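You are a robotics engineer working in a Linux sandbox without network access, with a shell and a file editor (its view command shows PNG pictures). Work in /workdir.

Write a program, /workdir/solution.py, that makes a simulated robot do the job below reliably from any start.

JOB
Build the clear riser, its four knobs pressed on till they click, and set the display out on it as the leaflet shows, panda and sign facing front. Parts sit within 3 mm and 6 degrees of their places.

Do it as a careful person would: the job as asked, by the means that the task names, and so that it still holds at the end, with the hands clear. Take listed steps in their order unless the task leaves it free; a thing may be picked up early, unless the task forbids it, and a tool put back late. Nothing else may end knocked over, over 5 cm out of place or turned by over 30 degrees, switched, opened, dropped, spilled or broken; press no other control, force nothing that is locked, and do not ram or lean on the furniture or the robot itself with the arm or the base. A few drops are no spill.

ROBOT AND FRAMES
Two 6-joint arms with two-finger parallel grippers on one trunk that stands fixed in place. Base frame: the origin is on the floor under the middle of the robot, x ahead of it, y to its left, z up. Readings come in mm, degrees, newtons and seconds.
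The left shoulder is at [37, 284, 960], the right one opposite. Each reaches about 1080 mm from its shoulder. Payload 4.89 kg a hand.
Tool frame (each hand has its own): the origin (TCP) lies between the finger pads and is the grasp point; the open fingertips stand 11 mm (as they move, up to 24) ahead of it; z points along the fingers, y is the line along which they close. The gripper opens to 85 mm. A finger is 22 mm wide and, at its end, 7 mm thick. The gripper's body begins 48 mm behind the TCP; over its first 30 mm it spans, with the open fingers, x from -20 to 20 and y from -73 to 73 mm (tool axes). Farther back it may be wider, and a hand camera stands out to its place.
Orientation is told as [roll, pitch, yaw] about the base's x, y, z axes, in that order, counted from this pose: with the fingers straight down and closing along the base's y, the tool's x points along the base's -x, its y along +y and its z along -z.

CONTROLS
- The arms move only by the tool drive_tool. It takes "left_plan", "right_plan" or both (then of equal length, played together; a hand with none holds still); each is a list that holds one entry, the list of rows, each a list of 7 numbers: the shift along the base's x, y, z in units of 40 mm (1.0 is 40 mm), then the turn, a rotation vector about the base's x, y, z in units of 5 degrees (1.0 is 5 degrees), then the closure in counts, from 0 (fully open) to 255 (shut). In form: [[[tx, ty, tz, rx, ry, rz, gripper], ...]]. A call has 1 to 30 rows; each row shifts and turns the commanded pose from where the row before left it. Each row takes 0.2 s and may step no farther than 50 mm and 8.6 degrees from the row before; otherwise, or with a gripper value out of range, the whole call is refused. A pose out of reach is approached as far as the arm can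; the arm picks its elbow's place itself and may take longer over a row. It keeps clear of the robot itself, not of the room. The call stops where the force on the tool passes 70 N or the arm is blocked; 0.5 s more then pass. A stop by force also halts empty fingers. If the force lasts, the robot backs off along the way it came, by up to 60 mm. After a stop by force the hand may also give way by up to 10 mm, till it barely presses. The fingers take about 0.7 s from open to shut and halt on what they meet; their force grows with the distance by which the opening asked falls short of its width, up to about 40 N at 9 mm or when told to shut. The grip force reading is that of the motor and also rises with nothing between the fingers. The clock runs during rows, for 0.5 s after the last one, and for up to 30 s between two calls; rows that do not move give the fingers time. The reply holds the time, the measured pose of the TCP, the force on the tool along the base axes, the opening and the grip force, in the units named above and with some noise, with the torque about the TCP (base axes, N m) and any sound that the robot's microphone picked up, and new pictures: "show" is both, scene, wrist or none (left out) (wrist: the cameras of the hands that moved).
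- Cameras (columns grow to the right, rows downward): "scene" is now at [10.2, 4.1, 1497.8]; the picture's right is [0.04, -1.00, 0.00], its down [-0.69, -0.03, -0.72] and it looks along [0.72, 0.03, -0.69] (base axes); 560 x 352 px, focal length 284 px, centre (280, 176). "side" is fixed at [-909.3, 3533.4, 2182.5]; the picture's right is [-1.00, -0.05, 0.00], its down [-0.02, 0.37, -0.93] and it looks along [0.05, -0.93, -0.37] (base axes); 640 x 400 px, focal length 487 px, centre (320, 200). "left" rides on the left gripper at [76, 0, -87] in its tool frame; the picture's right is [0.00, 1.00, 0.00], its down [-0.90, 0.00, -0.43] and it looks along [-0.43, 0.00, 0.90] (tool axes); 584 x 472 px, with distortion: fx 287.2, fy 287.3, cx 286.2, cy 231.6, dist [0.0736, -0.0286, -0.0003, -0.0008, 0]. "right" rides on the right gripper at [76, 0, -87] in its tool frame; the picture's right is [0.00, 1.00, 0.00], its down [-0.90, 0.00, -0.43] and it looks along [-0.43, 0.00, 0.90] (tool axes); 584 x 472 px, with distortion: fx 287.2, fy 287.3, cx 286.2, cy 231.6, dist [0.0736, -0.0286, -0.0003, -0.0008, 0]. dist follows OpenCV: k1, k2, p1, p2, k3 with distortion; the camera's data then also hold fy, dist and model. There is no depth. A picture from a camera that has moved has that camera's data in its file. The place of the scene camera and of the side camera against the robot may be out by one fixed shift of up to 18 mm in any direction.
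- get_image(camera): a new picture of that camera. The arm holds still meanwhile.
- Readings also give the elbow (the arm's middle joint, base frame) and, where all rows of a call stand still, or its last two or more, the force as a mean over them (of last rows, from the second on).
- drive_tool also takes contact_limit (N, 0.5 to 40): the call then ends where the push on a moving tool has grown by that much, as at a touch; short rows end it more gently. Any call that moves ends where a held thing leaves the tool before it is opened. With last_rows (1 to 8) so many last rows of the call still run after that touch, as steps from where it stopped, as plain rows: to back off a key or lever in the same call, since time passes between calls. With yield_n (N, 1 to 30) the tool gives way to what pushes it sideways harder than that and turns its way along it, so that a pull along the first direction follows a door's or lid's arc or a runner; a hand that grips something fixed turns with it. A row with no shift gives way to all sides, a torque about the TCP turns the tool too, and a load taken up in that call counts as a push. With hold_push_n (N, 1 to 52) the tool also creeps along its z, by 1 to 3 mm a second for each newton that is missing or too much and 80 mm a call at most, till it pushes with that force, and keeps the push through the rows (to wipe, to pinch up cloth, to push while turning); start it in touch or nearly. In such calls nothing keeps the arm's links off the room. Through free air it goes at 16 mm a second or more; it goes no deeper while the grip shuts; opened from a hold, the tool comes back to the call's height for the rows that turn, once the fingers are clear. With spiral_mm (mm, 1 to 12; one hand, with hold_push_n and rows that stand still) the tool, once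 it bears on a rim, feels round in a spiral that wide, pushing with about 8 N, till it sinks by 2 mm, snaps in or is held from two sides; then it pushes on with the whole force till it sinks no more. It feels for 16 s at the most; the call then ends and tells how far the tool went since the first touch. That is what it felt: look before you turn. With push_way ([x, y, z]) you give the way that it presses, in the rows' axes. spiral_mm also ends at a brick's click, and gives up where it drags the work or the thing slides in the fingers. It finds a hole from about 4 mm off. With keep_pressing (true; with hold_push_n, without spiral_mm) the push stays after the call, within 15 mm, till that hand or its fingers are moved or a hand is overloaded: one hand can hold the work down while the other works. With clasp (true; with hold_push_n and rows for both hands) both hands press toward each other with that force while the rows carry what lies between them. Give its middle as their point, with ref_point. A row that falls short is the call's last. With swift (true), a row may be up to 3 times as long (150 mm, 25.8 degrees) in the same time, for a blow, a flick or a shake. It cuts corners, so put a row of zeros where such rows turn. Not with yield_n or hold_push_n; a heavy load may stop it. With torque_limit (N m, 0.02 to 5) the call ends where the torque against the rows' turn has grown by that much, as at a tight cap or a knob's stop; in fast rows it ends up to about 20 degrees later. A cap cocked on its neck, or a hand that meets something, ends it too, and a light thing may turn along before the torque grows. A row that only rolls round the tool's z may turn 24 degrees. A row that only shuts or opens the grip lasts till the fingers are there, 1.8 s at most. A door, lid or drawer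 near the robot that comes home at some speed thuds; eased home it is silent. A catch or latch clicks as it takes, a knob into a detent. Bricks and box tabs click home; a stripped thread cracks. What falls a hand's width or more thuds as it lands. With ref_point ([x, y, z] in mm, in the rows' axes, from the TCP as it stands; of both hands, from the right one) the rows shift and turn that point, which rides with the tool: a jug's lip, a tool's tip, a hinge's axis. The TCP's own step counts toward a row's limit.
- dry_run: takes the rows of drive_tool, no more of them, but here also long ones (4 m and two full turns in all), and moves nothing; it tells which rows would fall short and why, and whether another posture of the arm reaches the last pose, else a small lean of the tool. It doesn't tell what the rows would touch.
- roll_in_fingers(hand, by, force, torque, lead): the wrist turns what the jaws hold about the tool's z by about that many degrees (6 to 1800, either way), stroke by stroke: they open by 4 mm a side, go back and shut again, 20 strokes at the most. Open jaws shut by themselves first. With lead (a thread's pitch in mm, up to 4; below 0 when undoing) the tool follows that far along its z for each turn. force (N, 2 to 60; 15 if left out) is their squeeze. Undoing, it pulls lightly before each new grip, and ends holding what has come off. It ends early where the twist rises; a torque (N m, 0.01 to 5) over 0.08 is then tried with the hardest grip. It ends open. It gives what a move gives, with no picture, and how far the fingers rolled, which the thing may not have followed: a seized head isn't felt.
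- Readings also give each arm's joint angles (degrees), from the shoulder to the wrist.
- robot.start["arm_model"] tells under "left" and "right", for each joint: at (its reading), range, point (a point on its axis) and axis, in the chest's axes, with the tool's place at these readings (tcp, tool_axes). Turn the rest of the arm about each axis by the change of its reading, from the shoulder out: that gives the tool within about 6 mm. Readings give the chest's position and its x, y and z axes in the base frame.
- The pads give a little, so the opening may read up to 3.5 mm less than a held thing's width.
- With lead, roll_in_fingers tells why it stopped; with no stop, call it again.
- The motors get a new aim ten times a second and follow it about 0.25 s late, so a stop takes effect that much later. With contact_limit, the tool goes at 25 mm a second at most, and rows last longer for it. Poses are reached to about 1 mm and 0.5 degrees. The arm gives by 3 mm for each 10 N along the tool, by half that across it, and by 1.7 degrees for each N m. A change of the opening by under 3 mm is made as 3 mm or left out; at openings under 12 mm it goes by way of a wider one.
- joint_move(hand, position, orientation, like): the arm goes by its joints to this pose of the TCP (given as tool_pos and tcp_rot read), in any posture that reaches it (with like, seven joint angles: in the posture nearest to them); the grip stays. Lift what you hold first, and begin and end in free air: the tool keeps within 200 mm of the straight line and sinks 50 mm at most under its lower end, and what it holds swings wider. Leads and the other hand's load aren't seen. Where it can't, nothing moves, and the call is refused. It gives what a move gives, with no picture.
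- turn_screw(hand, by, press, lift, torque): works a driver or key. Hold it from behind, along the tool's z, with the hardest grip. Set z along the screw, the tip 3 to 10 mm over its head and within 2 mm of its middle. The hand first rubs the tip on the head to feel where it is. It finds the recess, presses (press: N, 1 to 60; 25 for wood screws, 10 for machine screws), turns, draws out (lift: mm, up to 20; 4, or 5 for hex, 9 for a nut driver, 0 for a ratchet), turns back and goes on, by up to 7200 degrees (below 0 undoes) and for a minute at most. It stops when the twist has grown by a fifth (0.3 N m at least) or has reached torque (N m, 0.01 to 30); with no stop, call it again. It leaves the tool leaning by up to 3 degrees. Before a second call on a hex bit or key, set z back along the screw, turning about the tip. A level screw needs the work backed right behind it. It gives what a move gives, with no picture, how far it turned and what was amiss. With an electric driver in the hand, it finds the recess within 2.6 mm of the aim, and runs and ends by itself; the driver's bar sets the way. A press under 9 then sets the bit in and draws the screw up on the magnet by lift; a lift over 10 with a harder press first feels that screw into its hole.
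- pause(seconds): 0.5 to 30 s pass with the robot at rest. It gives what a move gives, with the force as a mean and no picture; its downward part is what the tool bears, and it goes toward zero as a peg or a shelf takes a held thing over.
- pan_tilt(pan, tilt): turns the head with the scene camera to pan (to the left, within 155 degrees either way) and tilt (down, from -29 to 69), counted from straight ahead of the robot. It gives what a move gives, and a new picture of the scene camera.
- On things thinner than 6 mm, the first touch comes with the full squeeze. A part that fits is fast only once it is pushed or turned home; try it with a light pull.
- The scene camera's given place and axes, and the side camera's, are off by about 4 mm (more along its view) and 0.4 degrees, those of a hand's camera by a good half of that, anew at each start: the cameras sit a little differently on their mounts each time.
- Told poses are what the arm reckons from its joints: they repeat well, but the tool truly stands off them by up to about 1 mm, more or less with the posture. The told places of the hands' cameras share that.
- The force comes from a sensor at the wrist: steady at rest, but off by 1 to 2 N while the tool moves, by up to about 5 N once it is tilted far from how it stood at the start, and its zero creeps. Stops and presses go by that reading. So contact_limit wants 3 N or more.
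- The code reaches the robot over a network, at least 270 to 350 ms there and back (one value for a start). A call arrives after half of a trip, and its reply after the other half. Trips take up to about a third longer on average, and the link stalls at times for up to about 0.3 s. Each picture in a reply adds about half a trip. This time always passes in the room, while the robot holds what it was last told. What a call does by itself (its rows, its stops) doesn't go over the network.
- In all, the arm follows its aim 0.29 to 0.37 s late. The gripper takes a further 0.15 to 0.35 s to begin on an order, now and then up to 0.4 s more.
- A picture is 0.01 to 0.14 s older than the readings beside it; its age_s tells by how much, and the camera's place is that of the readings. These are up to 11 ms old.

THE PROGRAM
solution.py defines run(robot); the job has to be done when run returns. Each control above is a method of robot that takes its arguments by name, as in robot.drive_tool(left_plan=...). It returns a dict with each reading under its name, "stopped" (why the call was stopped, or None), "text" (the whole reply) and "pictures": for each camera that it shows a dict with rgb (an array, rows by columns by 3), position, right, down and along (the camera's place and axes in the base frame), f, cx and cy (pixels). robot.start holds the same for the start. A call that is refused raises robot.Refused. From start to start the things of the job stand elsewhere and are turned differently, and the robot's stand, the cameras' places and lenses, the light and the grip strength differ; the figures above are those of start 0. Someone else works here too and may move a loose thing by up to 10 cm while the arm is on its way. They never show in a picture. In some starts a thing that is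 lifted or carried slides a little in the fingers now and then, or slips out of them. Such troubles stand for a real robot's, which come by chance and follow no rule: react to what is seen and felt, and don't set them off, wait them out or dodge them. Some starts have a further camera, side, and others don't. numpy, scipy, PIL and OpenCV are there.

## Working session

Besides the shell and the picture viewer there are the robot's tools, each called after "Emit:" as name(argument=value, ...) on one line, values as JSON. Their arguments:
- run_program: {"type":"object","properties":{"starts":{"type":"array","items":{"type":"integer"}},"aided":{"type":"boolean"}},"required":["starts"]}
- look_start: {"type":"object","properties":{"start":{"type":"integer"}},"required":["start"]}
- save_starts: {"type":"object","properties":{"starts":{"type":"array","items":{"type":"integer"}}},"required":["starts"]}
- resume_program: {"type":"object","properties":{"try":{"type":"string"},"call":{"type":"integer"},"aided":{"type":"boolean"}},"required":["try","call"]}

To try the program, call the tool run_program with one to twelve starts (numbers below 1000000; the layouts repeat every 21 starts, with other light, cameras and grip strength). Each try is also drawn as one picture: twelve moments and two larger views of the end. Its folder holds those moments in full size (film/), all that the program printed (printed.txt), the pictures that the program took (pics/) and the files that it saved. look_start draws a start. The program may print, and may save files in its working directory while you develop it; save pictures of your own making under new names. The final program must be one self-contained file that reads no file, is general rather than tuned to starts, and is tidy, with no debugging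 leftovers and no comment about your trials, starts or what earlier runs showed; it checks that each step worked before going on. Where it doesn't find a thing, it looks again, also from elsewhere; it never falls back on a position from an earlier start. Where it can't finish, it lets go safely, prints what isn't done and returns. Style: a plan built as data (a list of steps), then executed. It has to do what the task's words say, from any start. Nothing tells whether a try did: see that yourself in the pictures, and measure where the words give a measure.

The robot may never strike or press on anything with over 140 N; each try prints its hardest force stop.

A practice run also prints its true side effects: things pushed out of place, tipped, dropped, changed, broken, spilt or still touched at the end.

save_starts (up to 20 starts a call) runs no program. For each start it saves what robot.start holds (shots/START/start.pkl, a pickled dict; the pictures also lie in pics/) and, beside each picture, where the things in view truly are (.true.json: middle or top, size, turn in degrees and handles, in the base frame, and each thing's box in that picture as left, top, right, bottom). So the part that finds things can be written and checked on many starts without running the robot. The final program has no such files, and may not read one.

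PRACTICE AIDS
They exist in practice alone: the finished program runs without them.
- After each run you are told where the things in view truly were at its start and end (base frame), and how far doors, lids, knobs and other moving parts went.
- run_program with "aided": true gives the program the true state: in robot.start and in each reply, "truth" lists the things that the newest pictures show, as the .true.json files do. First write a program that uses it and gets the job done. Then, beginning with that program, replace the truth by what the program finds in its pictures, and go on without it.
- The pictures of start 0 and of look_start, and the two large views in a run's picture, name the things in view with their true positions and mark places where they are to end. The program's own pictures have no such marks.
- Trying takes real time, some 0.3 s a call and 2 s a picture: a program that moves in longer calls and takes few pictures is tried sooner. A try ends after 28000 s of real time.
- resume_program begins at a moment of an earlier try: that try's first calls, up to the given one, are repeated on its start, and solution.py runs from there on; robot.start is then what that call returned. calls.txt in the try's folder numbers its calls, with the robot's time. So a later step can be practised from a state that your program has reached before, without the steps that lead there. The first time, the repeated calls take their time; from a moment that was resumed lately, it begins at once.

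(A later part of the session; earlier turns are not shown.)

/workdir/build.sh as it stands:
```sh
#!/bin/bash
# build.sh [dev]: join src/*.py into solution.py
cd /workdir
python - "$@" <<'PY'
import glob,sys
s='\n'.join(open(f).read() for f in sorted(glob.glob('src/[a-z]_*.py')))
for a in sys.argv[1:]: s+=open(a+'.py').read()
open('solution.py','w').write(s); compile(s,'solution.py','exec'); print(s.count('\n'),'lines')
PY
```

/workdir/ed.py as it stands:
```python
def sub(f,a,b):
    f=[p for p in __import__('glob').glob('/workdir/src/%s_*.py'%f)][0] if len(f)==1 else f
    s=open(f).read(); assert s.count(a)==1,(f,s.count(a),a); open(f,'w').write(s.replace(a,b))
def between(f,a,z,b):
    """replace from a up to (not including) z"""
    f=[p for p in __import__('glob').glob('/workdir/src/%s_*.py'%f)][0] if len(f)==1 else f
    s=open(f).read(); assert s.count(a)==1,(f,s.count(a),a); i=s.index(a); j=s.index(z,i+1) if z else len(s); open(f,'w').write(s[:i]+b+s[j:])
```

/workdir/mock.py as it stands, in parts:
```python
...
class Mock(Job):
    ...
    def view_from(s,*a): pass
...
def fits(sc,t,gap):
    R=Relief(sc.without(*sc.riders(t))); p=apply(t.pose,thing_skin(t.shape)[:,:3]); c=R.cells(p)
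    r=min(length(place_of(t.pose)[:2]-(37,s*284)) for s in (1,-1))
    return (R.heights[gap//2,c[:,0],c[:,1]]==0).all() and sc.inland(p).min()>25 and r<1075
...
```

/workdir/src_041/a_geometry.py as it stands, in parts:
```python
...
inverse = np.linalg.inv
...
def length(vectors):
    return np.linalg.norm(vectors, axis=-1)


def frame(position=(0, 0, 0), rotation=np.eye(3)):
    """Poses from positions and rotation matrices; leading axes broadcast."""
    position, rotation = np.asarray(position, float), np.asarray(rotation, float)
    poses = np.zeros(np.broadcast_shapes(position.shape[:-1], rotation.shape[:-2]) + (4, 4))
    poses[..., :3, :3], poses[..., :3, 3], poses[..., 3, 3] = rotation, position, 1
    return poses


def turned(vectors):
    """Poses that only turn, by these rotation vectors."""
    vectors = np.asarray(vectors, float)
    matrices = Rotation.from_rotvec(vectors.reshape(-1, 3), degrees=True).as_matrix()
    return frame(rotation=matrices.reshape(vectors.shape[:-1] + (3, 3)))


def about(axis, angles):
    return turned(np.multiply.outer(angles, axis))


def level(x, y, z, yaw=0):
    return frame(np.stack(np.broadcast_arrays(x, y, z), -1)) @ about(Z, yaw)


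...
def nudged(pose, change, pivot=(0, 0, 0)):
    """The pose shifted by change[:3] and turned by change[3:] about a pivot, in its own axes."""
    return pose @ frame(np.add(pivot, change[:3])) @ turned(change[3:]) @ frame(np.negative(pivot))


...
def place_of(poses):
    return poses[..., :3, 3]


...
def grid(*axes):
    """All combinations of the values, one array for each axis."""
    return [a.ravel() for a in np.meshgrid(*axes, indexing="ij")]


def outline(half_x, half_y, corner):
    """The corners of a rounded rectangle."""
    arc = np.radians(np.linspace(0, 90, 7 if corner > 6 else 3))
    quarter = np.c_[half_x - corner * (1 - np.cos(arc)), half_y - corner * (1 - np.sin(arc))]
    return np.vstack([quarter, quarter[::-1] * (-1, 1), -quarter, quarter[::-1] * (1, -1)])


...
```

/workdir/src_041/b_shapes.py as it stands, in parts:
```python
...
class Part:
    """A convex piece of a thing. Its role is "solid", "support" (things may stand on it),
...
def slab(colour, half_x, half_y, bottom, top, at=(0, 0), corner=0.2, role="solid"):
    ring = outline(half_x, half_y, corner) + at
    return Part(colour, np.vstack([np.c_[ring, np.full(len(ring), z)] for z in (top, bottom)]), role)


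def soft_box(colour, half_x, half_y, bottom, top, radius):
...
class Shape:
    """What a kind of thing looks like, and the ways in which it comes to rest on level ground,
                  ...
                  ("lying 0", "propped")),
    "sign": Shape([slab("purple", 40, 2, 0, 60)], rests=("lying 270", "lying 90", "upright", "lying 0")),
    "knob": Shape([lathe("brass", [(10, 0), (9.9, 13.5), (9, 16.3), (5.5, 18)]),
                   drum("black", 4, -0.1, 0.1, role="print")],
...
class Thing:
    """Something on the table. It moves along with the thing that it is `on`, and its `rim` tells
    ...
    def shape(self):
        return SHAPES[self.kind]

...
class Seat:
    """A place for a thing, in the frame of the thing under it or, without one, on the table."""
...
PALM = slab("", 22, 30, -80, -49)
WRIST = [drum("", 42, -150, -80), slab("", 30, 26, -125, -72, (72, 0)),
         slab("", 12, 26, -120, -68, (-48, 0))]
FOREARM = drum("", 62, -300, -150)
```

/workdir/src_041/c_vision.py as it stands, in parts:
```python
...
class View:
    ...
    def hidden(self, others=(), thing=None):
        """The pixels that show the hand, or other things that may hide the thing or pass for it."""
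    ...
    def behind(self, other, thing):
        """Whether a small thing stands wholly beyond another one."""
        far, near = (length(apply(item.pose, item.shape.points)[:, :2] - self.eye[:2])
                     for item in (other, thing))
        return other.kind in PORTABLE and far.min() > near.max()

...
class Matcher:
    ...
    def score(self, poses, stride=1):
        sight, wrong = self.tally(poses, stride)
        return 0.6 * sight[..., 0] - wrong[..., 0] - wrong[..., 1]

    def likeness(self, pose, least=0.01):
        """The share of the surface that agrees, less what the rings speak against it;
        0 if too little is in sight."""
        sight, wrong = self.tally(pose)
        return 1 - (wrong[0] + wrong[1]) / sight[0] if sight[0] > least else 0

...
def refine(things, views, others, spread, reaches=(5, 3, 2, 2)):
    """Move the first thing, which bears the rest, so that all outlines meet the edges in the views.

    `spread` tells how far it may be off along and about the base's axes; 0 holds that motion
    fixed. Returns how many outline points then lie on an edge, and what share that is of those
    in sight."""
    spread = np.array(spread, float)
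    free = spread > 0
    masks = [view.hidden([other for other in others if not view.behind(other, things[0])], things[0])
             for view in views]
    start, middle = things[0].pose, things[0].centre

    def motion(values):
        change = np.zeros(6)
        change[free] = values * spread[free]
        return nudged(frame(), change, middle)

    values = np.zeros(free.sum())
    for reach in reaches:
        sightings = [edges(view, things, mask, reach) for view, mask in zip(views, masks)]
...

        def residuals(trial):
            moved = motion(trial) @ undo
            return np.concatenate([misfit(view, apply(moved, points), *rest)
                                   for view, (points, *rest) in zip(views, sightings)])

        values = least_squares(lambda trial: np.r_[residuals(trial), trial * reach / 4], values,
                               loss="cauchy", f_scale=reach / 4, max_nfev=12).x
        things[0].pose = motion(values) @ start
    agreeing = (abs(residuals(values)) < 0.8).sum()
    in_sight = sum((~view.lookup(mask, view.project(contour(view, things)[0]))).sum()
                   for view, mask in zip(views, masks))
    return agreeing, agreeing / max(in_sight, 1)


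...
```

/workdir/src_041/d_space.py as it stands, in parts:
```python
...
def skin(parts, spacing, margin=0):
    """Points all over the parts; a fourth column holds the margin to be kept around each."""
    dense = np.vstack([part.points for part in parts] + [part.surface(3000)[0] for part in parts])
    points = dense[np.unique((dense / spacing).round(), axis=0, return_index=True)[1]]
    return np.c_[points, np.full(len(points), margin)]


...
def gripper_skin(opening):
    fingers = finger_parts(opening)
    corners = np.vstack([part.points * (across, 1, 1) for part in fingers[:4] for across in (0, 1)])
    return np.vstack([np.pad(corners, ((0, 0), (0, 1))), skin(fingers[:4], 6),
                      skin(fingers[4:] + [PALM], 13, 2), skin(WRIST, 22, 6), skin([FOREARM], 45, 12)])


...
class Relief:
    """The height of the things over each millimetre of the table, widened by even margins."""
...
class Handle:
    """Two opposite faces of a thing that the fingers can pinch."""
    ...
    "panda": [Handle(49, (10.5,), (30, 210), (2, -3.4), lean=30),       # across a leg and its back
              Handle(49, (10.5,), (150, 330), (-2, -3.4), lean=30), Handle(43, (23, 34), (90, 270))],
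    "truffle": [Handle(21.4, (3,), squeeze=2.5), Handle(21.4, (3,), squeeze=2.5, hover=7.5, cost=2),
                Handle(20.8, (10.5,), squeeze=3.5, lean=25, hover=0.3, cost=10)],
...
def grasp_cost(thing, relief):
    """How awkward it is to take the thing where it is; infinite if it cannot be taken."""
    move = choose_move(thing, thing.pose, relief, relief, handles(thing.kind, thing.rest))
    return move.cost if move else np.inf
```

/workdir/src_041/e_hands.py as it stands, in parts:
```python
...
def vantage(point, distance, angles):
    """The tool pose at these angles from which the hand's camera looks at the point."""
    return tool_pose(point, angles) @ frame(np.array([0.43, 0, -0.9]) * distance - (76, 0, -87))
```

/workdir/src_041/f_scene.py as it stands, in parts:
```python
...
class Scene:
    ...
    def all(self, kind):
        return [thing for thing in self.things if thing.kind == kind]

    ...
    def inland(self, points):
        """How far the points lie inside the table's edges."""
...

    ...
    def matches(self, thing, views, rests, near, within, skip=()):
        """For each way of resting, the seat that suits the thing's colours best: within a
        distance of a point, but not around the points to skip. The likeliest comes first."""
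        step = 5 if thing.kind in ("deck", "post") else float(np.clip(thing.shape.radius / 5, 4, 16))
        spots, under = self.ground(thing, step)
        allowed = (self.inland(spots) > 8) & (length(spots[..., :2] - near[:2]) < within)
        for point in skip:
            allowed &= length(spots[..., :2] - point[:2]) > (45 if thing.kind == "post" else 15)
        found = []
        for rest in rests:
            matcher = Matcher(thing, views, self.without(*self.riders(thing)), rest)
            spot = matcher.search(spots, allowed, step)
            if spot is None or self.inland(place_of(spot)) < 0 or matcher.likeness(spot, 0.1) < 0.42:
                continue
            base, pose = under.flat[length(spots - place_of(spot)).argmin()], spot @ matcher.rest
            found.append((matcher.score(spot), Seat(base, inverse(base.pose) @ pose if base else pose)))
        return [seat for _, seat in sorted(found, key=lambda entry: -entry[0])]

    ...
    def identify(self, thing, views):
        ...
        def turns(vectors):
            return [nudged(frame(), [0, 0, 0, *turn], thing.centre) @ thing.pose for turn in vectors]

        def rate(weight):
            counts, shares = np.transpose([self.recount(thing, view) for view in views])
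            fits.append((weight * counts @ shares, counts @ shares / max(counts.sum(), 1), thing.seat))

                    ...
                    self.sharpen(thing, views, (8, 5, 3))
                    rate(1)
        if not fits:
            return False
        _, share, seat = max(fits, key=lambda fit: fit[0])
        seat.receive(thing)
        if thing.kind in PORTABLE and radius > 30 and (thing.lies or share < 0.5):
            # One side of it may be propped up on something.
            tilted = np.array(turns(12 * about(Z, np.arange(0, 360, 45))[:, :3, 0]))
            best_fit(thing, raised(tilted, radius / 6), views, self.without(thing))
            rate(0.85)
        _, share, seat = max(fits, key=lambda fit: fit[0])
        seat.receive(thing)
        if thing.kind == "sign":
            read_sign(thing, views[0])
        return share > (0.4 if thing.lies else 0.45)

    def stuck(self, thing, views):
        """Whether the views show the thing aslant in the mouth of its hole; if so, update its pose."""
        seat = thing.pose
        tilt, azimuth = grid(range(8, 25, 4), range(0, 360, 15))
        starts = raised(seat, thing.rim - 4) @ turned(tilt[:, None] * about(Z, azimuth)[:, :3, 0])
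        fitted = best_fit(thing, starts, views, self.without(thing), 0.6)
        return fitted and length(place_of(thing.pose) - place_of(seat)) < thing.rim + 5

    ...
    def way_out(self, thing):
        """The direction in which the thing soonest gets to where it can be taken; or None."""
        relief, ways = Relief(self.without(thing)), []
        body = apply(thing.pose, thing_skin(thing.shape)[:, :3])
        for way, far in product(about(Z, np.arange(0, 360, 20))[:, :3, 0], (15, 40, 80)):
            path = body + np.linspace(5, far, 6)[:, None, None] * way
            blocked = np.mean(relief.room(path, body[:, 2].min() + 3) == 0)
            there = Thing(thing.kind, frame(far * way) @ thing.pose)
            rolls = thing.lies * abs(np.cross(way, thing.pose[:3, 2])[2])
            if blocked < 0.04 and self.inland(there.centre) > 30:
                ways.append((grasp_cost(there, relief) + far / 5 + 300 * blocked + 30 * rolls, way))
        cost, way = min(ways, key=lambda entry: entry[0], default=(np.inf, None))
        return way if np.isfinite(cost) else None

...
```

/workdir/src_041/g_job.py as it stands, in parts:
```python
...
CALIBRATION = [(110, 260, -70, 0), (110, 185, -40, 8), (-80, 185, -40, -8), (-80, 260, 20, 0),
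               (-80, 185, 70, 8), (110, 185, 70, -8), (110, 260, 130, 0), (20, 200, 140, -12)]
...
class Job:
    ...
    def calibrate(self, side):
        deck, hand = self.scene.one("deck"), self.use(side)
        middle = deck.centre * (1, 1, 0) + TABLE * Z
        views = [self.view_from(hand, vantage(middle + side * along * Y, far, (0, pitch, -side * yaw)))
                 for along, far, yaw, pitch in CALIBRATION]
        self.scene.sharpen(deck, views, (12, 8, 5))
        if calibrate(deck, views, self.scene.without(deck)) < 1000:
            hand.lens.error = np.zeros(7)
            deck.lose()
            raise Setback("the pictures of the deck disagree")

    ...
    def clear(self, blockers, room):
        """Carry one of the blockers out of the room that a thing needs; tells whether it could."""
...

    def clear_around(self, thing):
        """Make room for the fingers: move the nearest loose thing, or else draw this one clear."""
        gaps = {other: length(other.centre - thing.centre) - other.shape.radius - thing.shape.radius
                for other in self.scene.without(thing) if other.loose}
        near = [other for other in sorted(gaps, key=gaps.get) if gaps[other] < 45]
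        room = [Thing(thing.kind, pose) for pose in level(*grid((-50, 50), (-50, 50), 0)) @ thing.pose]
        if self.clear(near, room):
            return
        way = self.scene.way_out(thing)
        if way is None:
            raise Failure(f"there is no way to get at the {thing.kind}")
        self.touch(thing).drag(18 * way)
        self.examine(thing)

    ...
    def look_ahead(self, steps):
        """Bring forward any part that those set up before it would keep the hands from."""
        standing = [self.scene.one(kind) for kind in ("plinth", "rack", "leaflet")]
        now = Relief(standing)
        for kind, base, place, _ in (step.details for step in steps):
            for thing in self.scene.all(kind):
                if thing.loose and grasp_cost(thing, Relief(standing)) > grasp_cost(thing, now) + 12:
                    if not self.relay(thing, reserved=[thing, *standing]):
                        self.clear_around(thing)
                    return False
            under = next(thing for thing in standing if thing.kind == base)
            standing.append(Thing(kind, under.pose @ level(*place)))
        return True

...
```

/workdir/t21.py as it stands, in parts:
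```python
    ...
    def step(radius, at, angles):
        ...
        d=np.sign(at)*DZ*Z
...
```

```bash
cd /workdir && python - <<'E'
from ed import *
sub('b','''    ring = outline(half_x, half_y, corner) + at
    return Part(colour, np.vstack([np.c_[ring, np.full(len(ring), z)] for z in (top, bottom)]), role)''','''    ring = outline(half_x, half_y, corner) + at
    faces = [np.c_[ring, np.full(len(ring), z)] for z in (top, bottom)]
    return Part(colour, np.vstack(faces), role)''')
sub('b','''    return Part(colour, np.vstack([
        slab(colour, half_x - side, half_y - side, bottom + end, top - end, corner=radius - side).points
        for side, end in insets]))''','''    slabs = [slab("", half_x - side, half_y - side, bottom + end, top - end, corner=radius - side)
             for side, end in insets]
    return Part(colour, np.vstack([part.points for part in slabs]))''')
sub('b','''    "sign": Shape([slab("purple", 40, 2, 0, 60)], rests=("lying 270", "lying 90", "upright", "lying 0")),''','''    "sign": Shape([slab("purple", 40, 2, 0, 60)],
                  rests=("lying 270", "lying 90", "upright", "lying 0")),''')
sub('c','''    masks = [view.hidden([other for other in others if not view.behind(other, things[0])], things[0])
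             for view in views]
    start, middle = things[0].pose, things[0].centre
''','''    base, start, middle = things[0], things[0].pose, things[0].centre
    masks = [view.hidden([other for other in others if not view.behind(other, base)], base)
             for view in views]
''')
sub('c','things[0].pose = motion(values) @ start','base.pose = motion(values) @ start')
sub('d','''                      skin(fingers[4:] + [PALM], 13, 2), skin(WRIST, 22, 6), skin([FOREARM], 45, 12)])''','''                      skin(fingers[4:] + [PALM], 13, 2), skin(WRIST, 22, 6),
                      skin([FOREARM], 45, 12)])''')
sub('d','''              Handle(49, (10.5,), (150, 330), (-2, -3.4), lean=30), Handle(43, (23, 34), (90, 270))],''','''              Handle(49, (10.5,), (150, 330), (-2, -3.4), lean=30),
              Handle(43, (23, 34), (90, 270))],''')
sub('f','''        step = 5 if thing.kind in ("deck", "post") else float(np.clip(thing.shape.radius / 5, 4, 16))''','''        step = 5 if thing.kind in ("deck", "post") else min(max(thing.shape.radius / 5, 4), 16)''')
sub('f','''            if spot is None or self.inland(place_of(spot)) < 0 or matcher.likeness(spot, 0.1) < 0.42:
                continue
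            base, pose = under.flat[length(spots - place_of(spot)).argmin()], spot @ matcher.rest
            found.append((matcher.score(spot), Seat(base, inverse(base.pose) @ pose if base else pose)))''','''            if spot is None or self.inland(place_of(spot)) < 0:
                continue
            base, pose = under.flat[length(spots - place_of(spot)).argmin()], spot @ matcher.rest
            seat = Seat(base, inverse(base.pose) @ pose if base else pose)
            if matcher.likeness(spot, 0.1) >= 0.42:
                found.append((matcher.score(spot), seat))''')
sub('f','''            return [nudged(frame(), [0, 0, 0, *turn], thing.centre) @ thing.pose for turn in vectors]''','''            return frame(thing.centre) @ turned(vectors) @ frame(-thing.centre) @ thing.pose''')
sub('f','''            tilted = np.array(turns(12 * about(Z, np.arange(0, 360, 45))[:, :3, 0]))''','''            tilted = turns(12 * about(Z, np.arange(0, 360, 45))[:, :3, 0])''')
sub('f','''            fits.append((weight * counts @ shares, counts @ shares / max(counts.sum(), 1), thing.seat))''','''            merit = counts @ shares
            fits.append((weight * merit, merit / max(counts.sum(), 1), thing.seat))''')
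sub('f','''        """Whether the views show the thing aslant in the mouth of its hole; if so, update its pose."""''','''        """Whether the views show the thing aslant in the mouth of its hole; updates its pose."""''')
sub('f','''                ways.append((grasp_cost(there, relief) + far / 5 + 300 * blocked + 30 * rolls, way))''','''                cost = grasp_cost(there, relief) + far / 5 + 300 * blocked + 30 * rolls
                ways.append((cost, way))''')
sub('g','''        views = [self.view_from(hand, vantage(middle + side * along * Y, far, (0, pitch, -side * yaw)))
                 for along, far, yaw, pitch in CALIBRATION]
''','''        poses = [vantage(middle + side * along * Y, far, (0, pitch, -side * yaw))
                 for along, far, yaw, pitch in CALIBRATION]
        views = [self.view_from(hand, pose) for pose in poses]
''')
sub('g','''        room = [Thing(thing.kind, pose) for pose in level(*grid((-50, 50), (-50, 50), 0)) @ thing.pose]
        if self.clear(near, room):''','''        around = level(*grid((-50, 50), (-50, 50), 0)) @ thing.pose
        if self.clear(near, [Thing(thing.kind, pose) for pose in around]):''')
sub('g','''        now = Relief(standing)
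        for kind, base, place, _ in (step.details for step in steps):
            for thing in self.scene.all(kind):
                if thing.loose and grasp_cost(thing, Relief(standing)) > grasp_cost(thing, now) + 12:''','''        now = Relief(standing)
        for kind, base, place, _ in (step.details for step in steps):
            then = Relief(standing)
            for thing in self.scene.all(kind):
                if thing.loose and grasp_cost(thing, then) > grasp_cost(thing, now) + 12:''')
E
awk 'length>100{print FILENAME":"FNR": "length}' src/*.py; ./build.sh dev; python t65.py; cat mock.py | head -60
```

```text
2218 lines
023_start27 pics 167 167 lying 0 [972.6 155.9 750. ] top (np.float64(19.981022744105374),) (np.float64(6.9), 1, array([971.9, 157.5, 786.2])) [0.94, -0.34, 0.0] 1.8s
024_start59 pics 57 57 lying 0 [1021.1  279.7  747.2] top (np.float64(14.99975439396546),) (np.float64(1.4), 1, array([1000.8,  277.1,  774.6])) [-0.77, 0.64, 0.0] 1.2s
029_start86 pics 131 131 lying 315 [ 875.5 -243.7  760.5] top (np.float64(43.393124069676986),) (np.float64(1.0), -1, array([ 875.6, -244.3,  808.5])) [1.0, 0.0, 0.0] 5.5s
037_start6 pics 40 50 lying 0 [900.9 199.3 747.2] top (np.float64(14.99975439396546),) (np.float64(4.2), 1, array([906.5, 200.9, 783.1])) [0.0, 0.0, 0.0] 0.7s
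"""mock.py first last [shuffle]: planning-only run of the whole job on surveyed layouts"""
from tv import *
import io,contextlib
def worlds():
    W={L:(None,ks) for L,(tab,ks) in pickle.load(open('worlds.pkl','rb')).items()}
    for d in sorted(glob.glob('runs/01[5-9]_start*')+glob.glob('runs/02*_start*')):
        f=glob.glob(d+'/p023_*.pkl')
        if not f: continue
        s=pickle.load(open(f[0],'rb'))
        if not any(t[0]=='sign in holder' for t in s['things']) or 'calib' not in s['step'] and 'slide' not in s['step'] and 'draw' not in s['step']: continue
        W[int(d.split('start')[1])%21]=(s['sides'],[(t[0],t[1]) for t in s['things'][:19]])
    sides=W[1][0]
    return {L:(w[0] if w[0] is not None else sides,w[1]) for L,w in sorted(W.items())}
class H:
    def __init__(s,side): s.side=side; s.held=None; s.tool=frame()
    def go(s,poses,stride=0): s.tool=poses[-1]; s.held.pose=s.tool@inverse(s.grasp)
class Mock(Job):
    def __init__(s,sides,ks,rng):
        s.scene=Scene(); s.scene.sides=sides; s.scene.things=[Thing(k,p) for k,p in ks]; s.placed={}; s.clicked=set(); s.hands={1:H(1),-1:H(-1)}; s.log=[]; s.rng=rng; s.victim=None; s.n=0
    def use(s,side): return s.hands[side]
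    def measure(s,*a): return []
    def see(s,*a): pass
    def view_from(s,*a): pass
    def release(s,h): h.held=None
    def take(s,t,m):
        if t is s.victim:
            s.victim=None
            if shove(s.scene,t,s.rng,60,90): s.log.append('moved %s'%t.kind); raise Setback('moved')
        if m.cost>22 or t.kind in ("panda","truffle") and m.cost>12: s.log.append('%s c%.0f'%(t.kind,m.cost))
        h=s.hands[m.side]; h.held,h.grasp=t,m.grasp
        if t.on and t.on.kind=='sign in holder': t.on.kind='holder'
        t.attach(None); t.rim=0; return h
    def carry(s,t,m,seat):
        h=s.take(t,m); h.held=None; s.n+=1
        if seat.base is None: s.log.append('%s %s>%s'%(t.kind,t.pose[:2,3].round().astype(int),seat.pose[:2,3].round().astype(int)))
        Seat(seat.base,seat.place@m.spin,seat.rim).receive(t)
    def press_knob(s,place):
        k=s.placed['knob',place]; r=Relief(s.scene.without(k))
        if not choose_move(k,k.pose,r,r,[KNOB_TOP]): raise Failure('knob top')
def fits(sc,t,gap):
    R=Relief(sc.without(*sc.riders(t))); p=apply(t.pose,thing_skin(t.shape)[:,:3]); c=R.cells(p)
    r=min(length(place_of(t.pose)[:2]-(37,s*284)) for s in (1,-1))
    return (R.heights[gap//2,c[:,0],c[:,1]]==0).all() and sc.inland(p).min()>25 and r<1075
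def shove(sc,t,rng,a,b,gap=20):
    p=t.pose
    for _ in range(30):
        ang=rng.random()*6.283; d=rng.uniform(a,b); t.pose=frame((d*np.cos(ang),d*np.sin(ang),0))@p@about(Z,rng.uniform(-180,180)*(a==0))
        if fits(sc,t,gap): return True
    t.pose=p
def play(L,seed):
    rng=np.random.default_rng(seed*100+L); j=Mock(*W[L],rng); j.list_parts()
    small=[t for t in j.scene.things if t.loose or t.kind=='sign in holder']
    if seed:
        for t in small: shove(j.scene,t,rng,0,70,28)
        j.victim=rng.choice([t for t in small if t.loose])
    t0=time.time(); res='ok'
    for st in PLAN[5:-2]:
        try:
            with contextlib.redirect_stdout(io.StringIO()): j.attempt(st)
        except Failure as f: res='FAIL %s: %s'%(st.title,f); pickle.dump([(t.kind,t.pose) for t in j.scene.things],open(f'v/fail_{L}_{seed}.pkl','wb')); break
```

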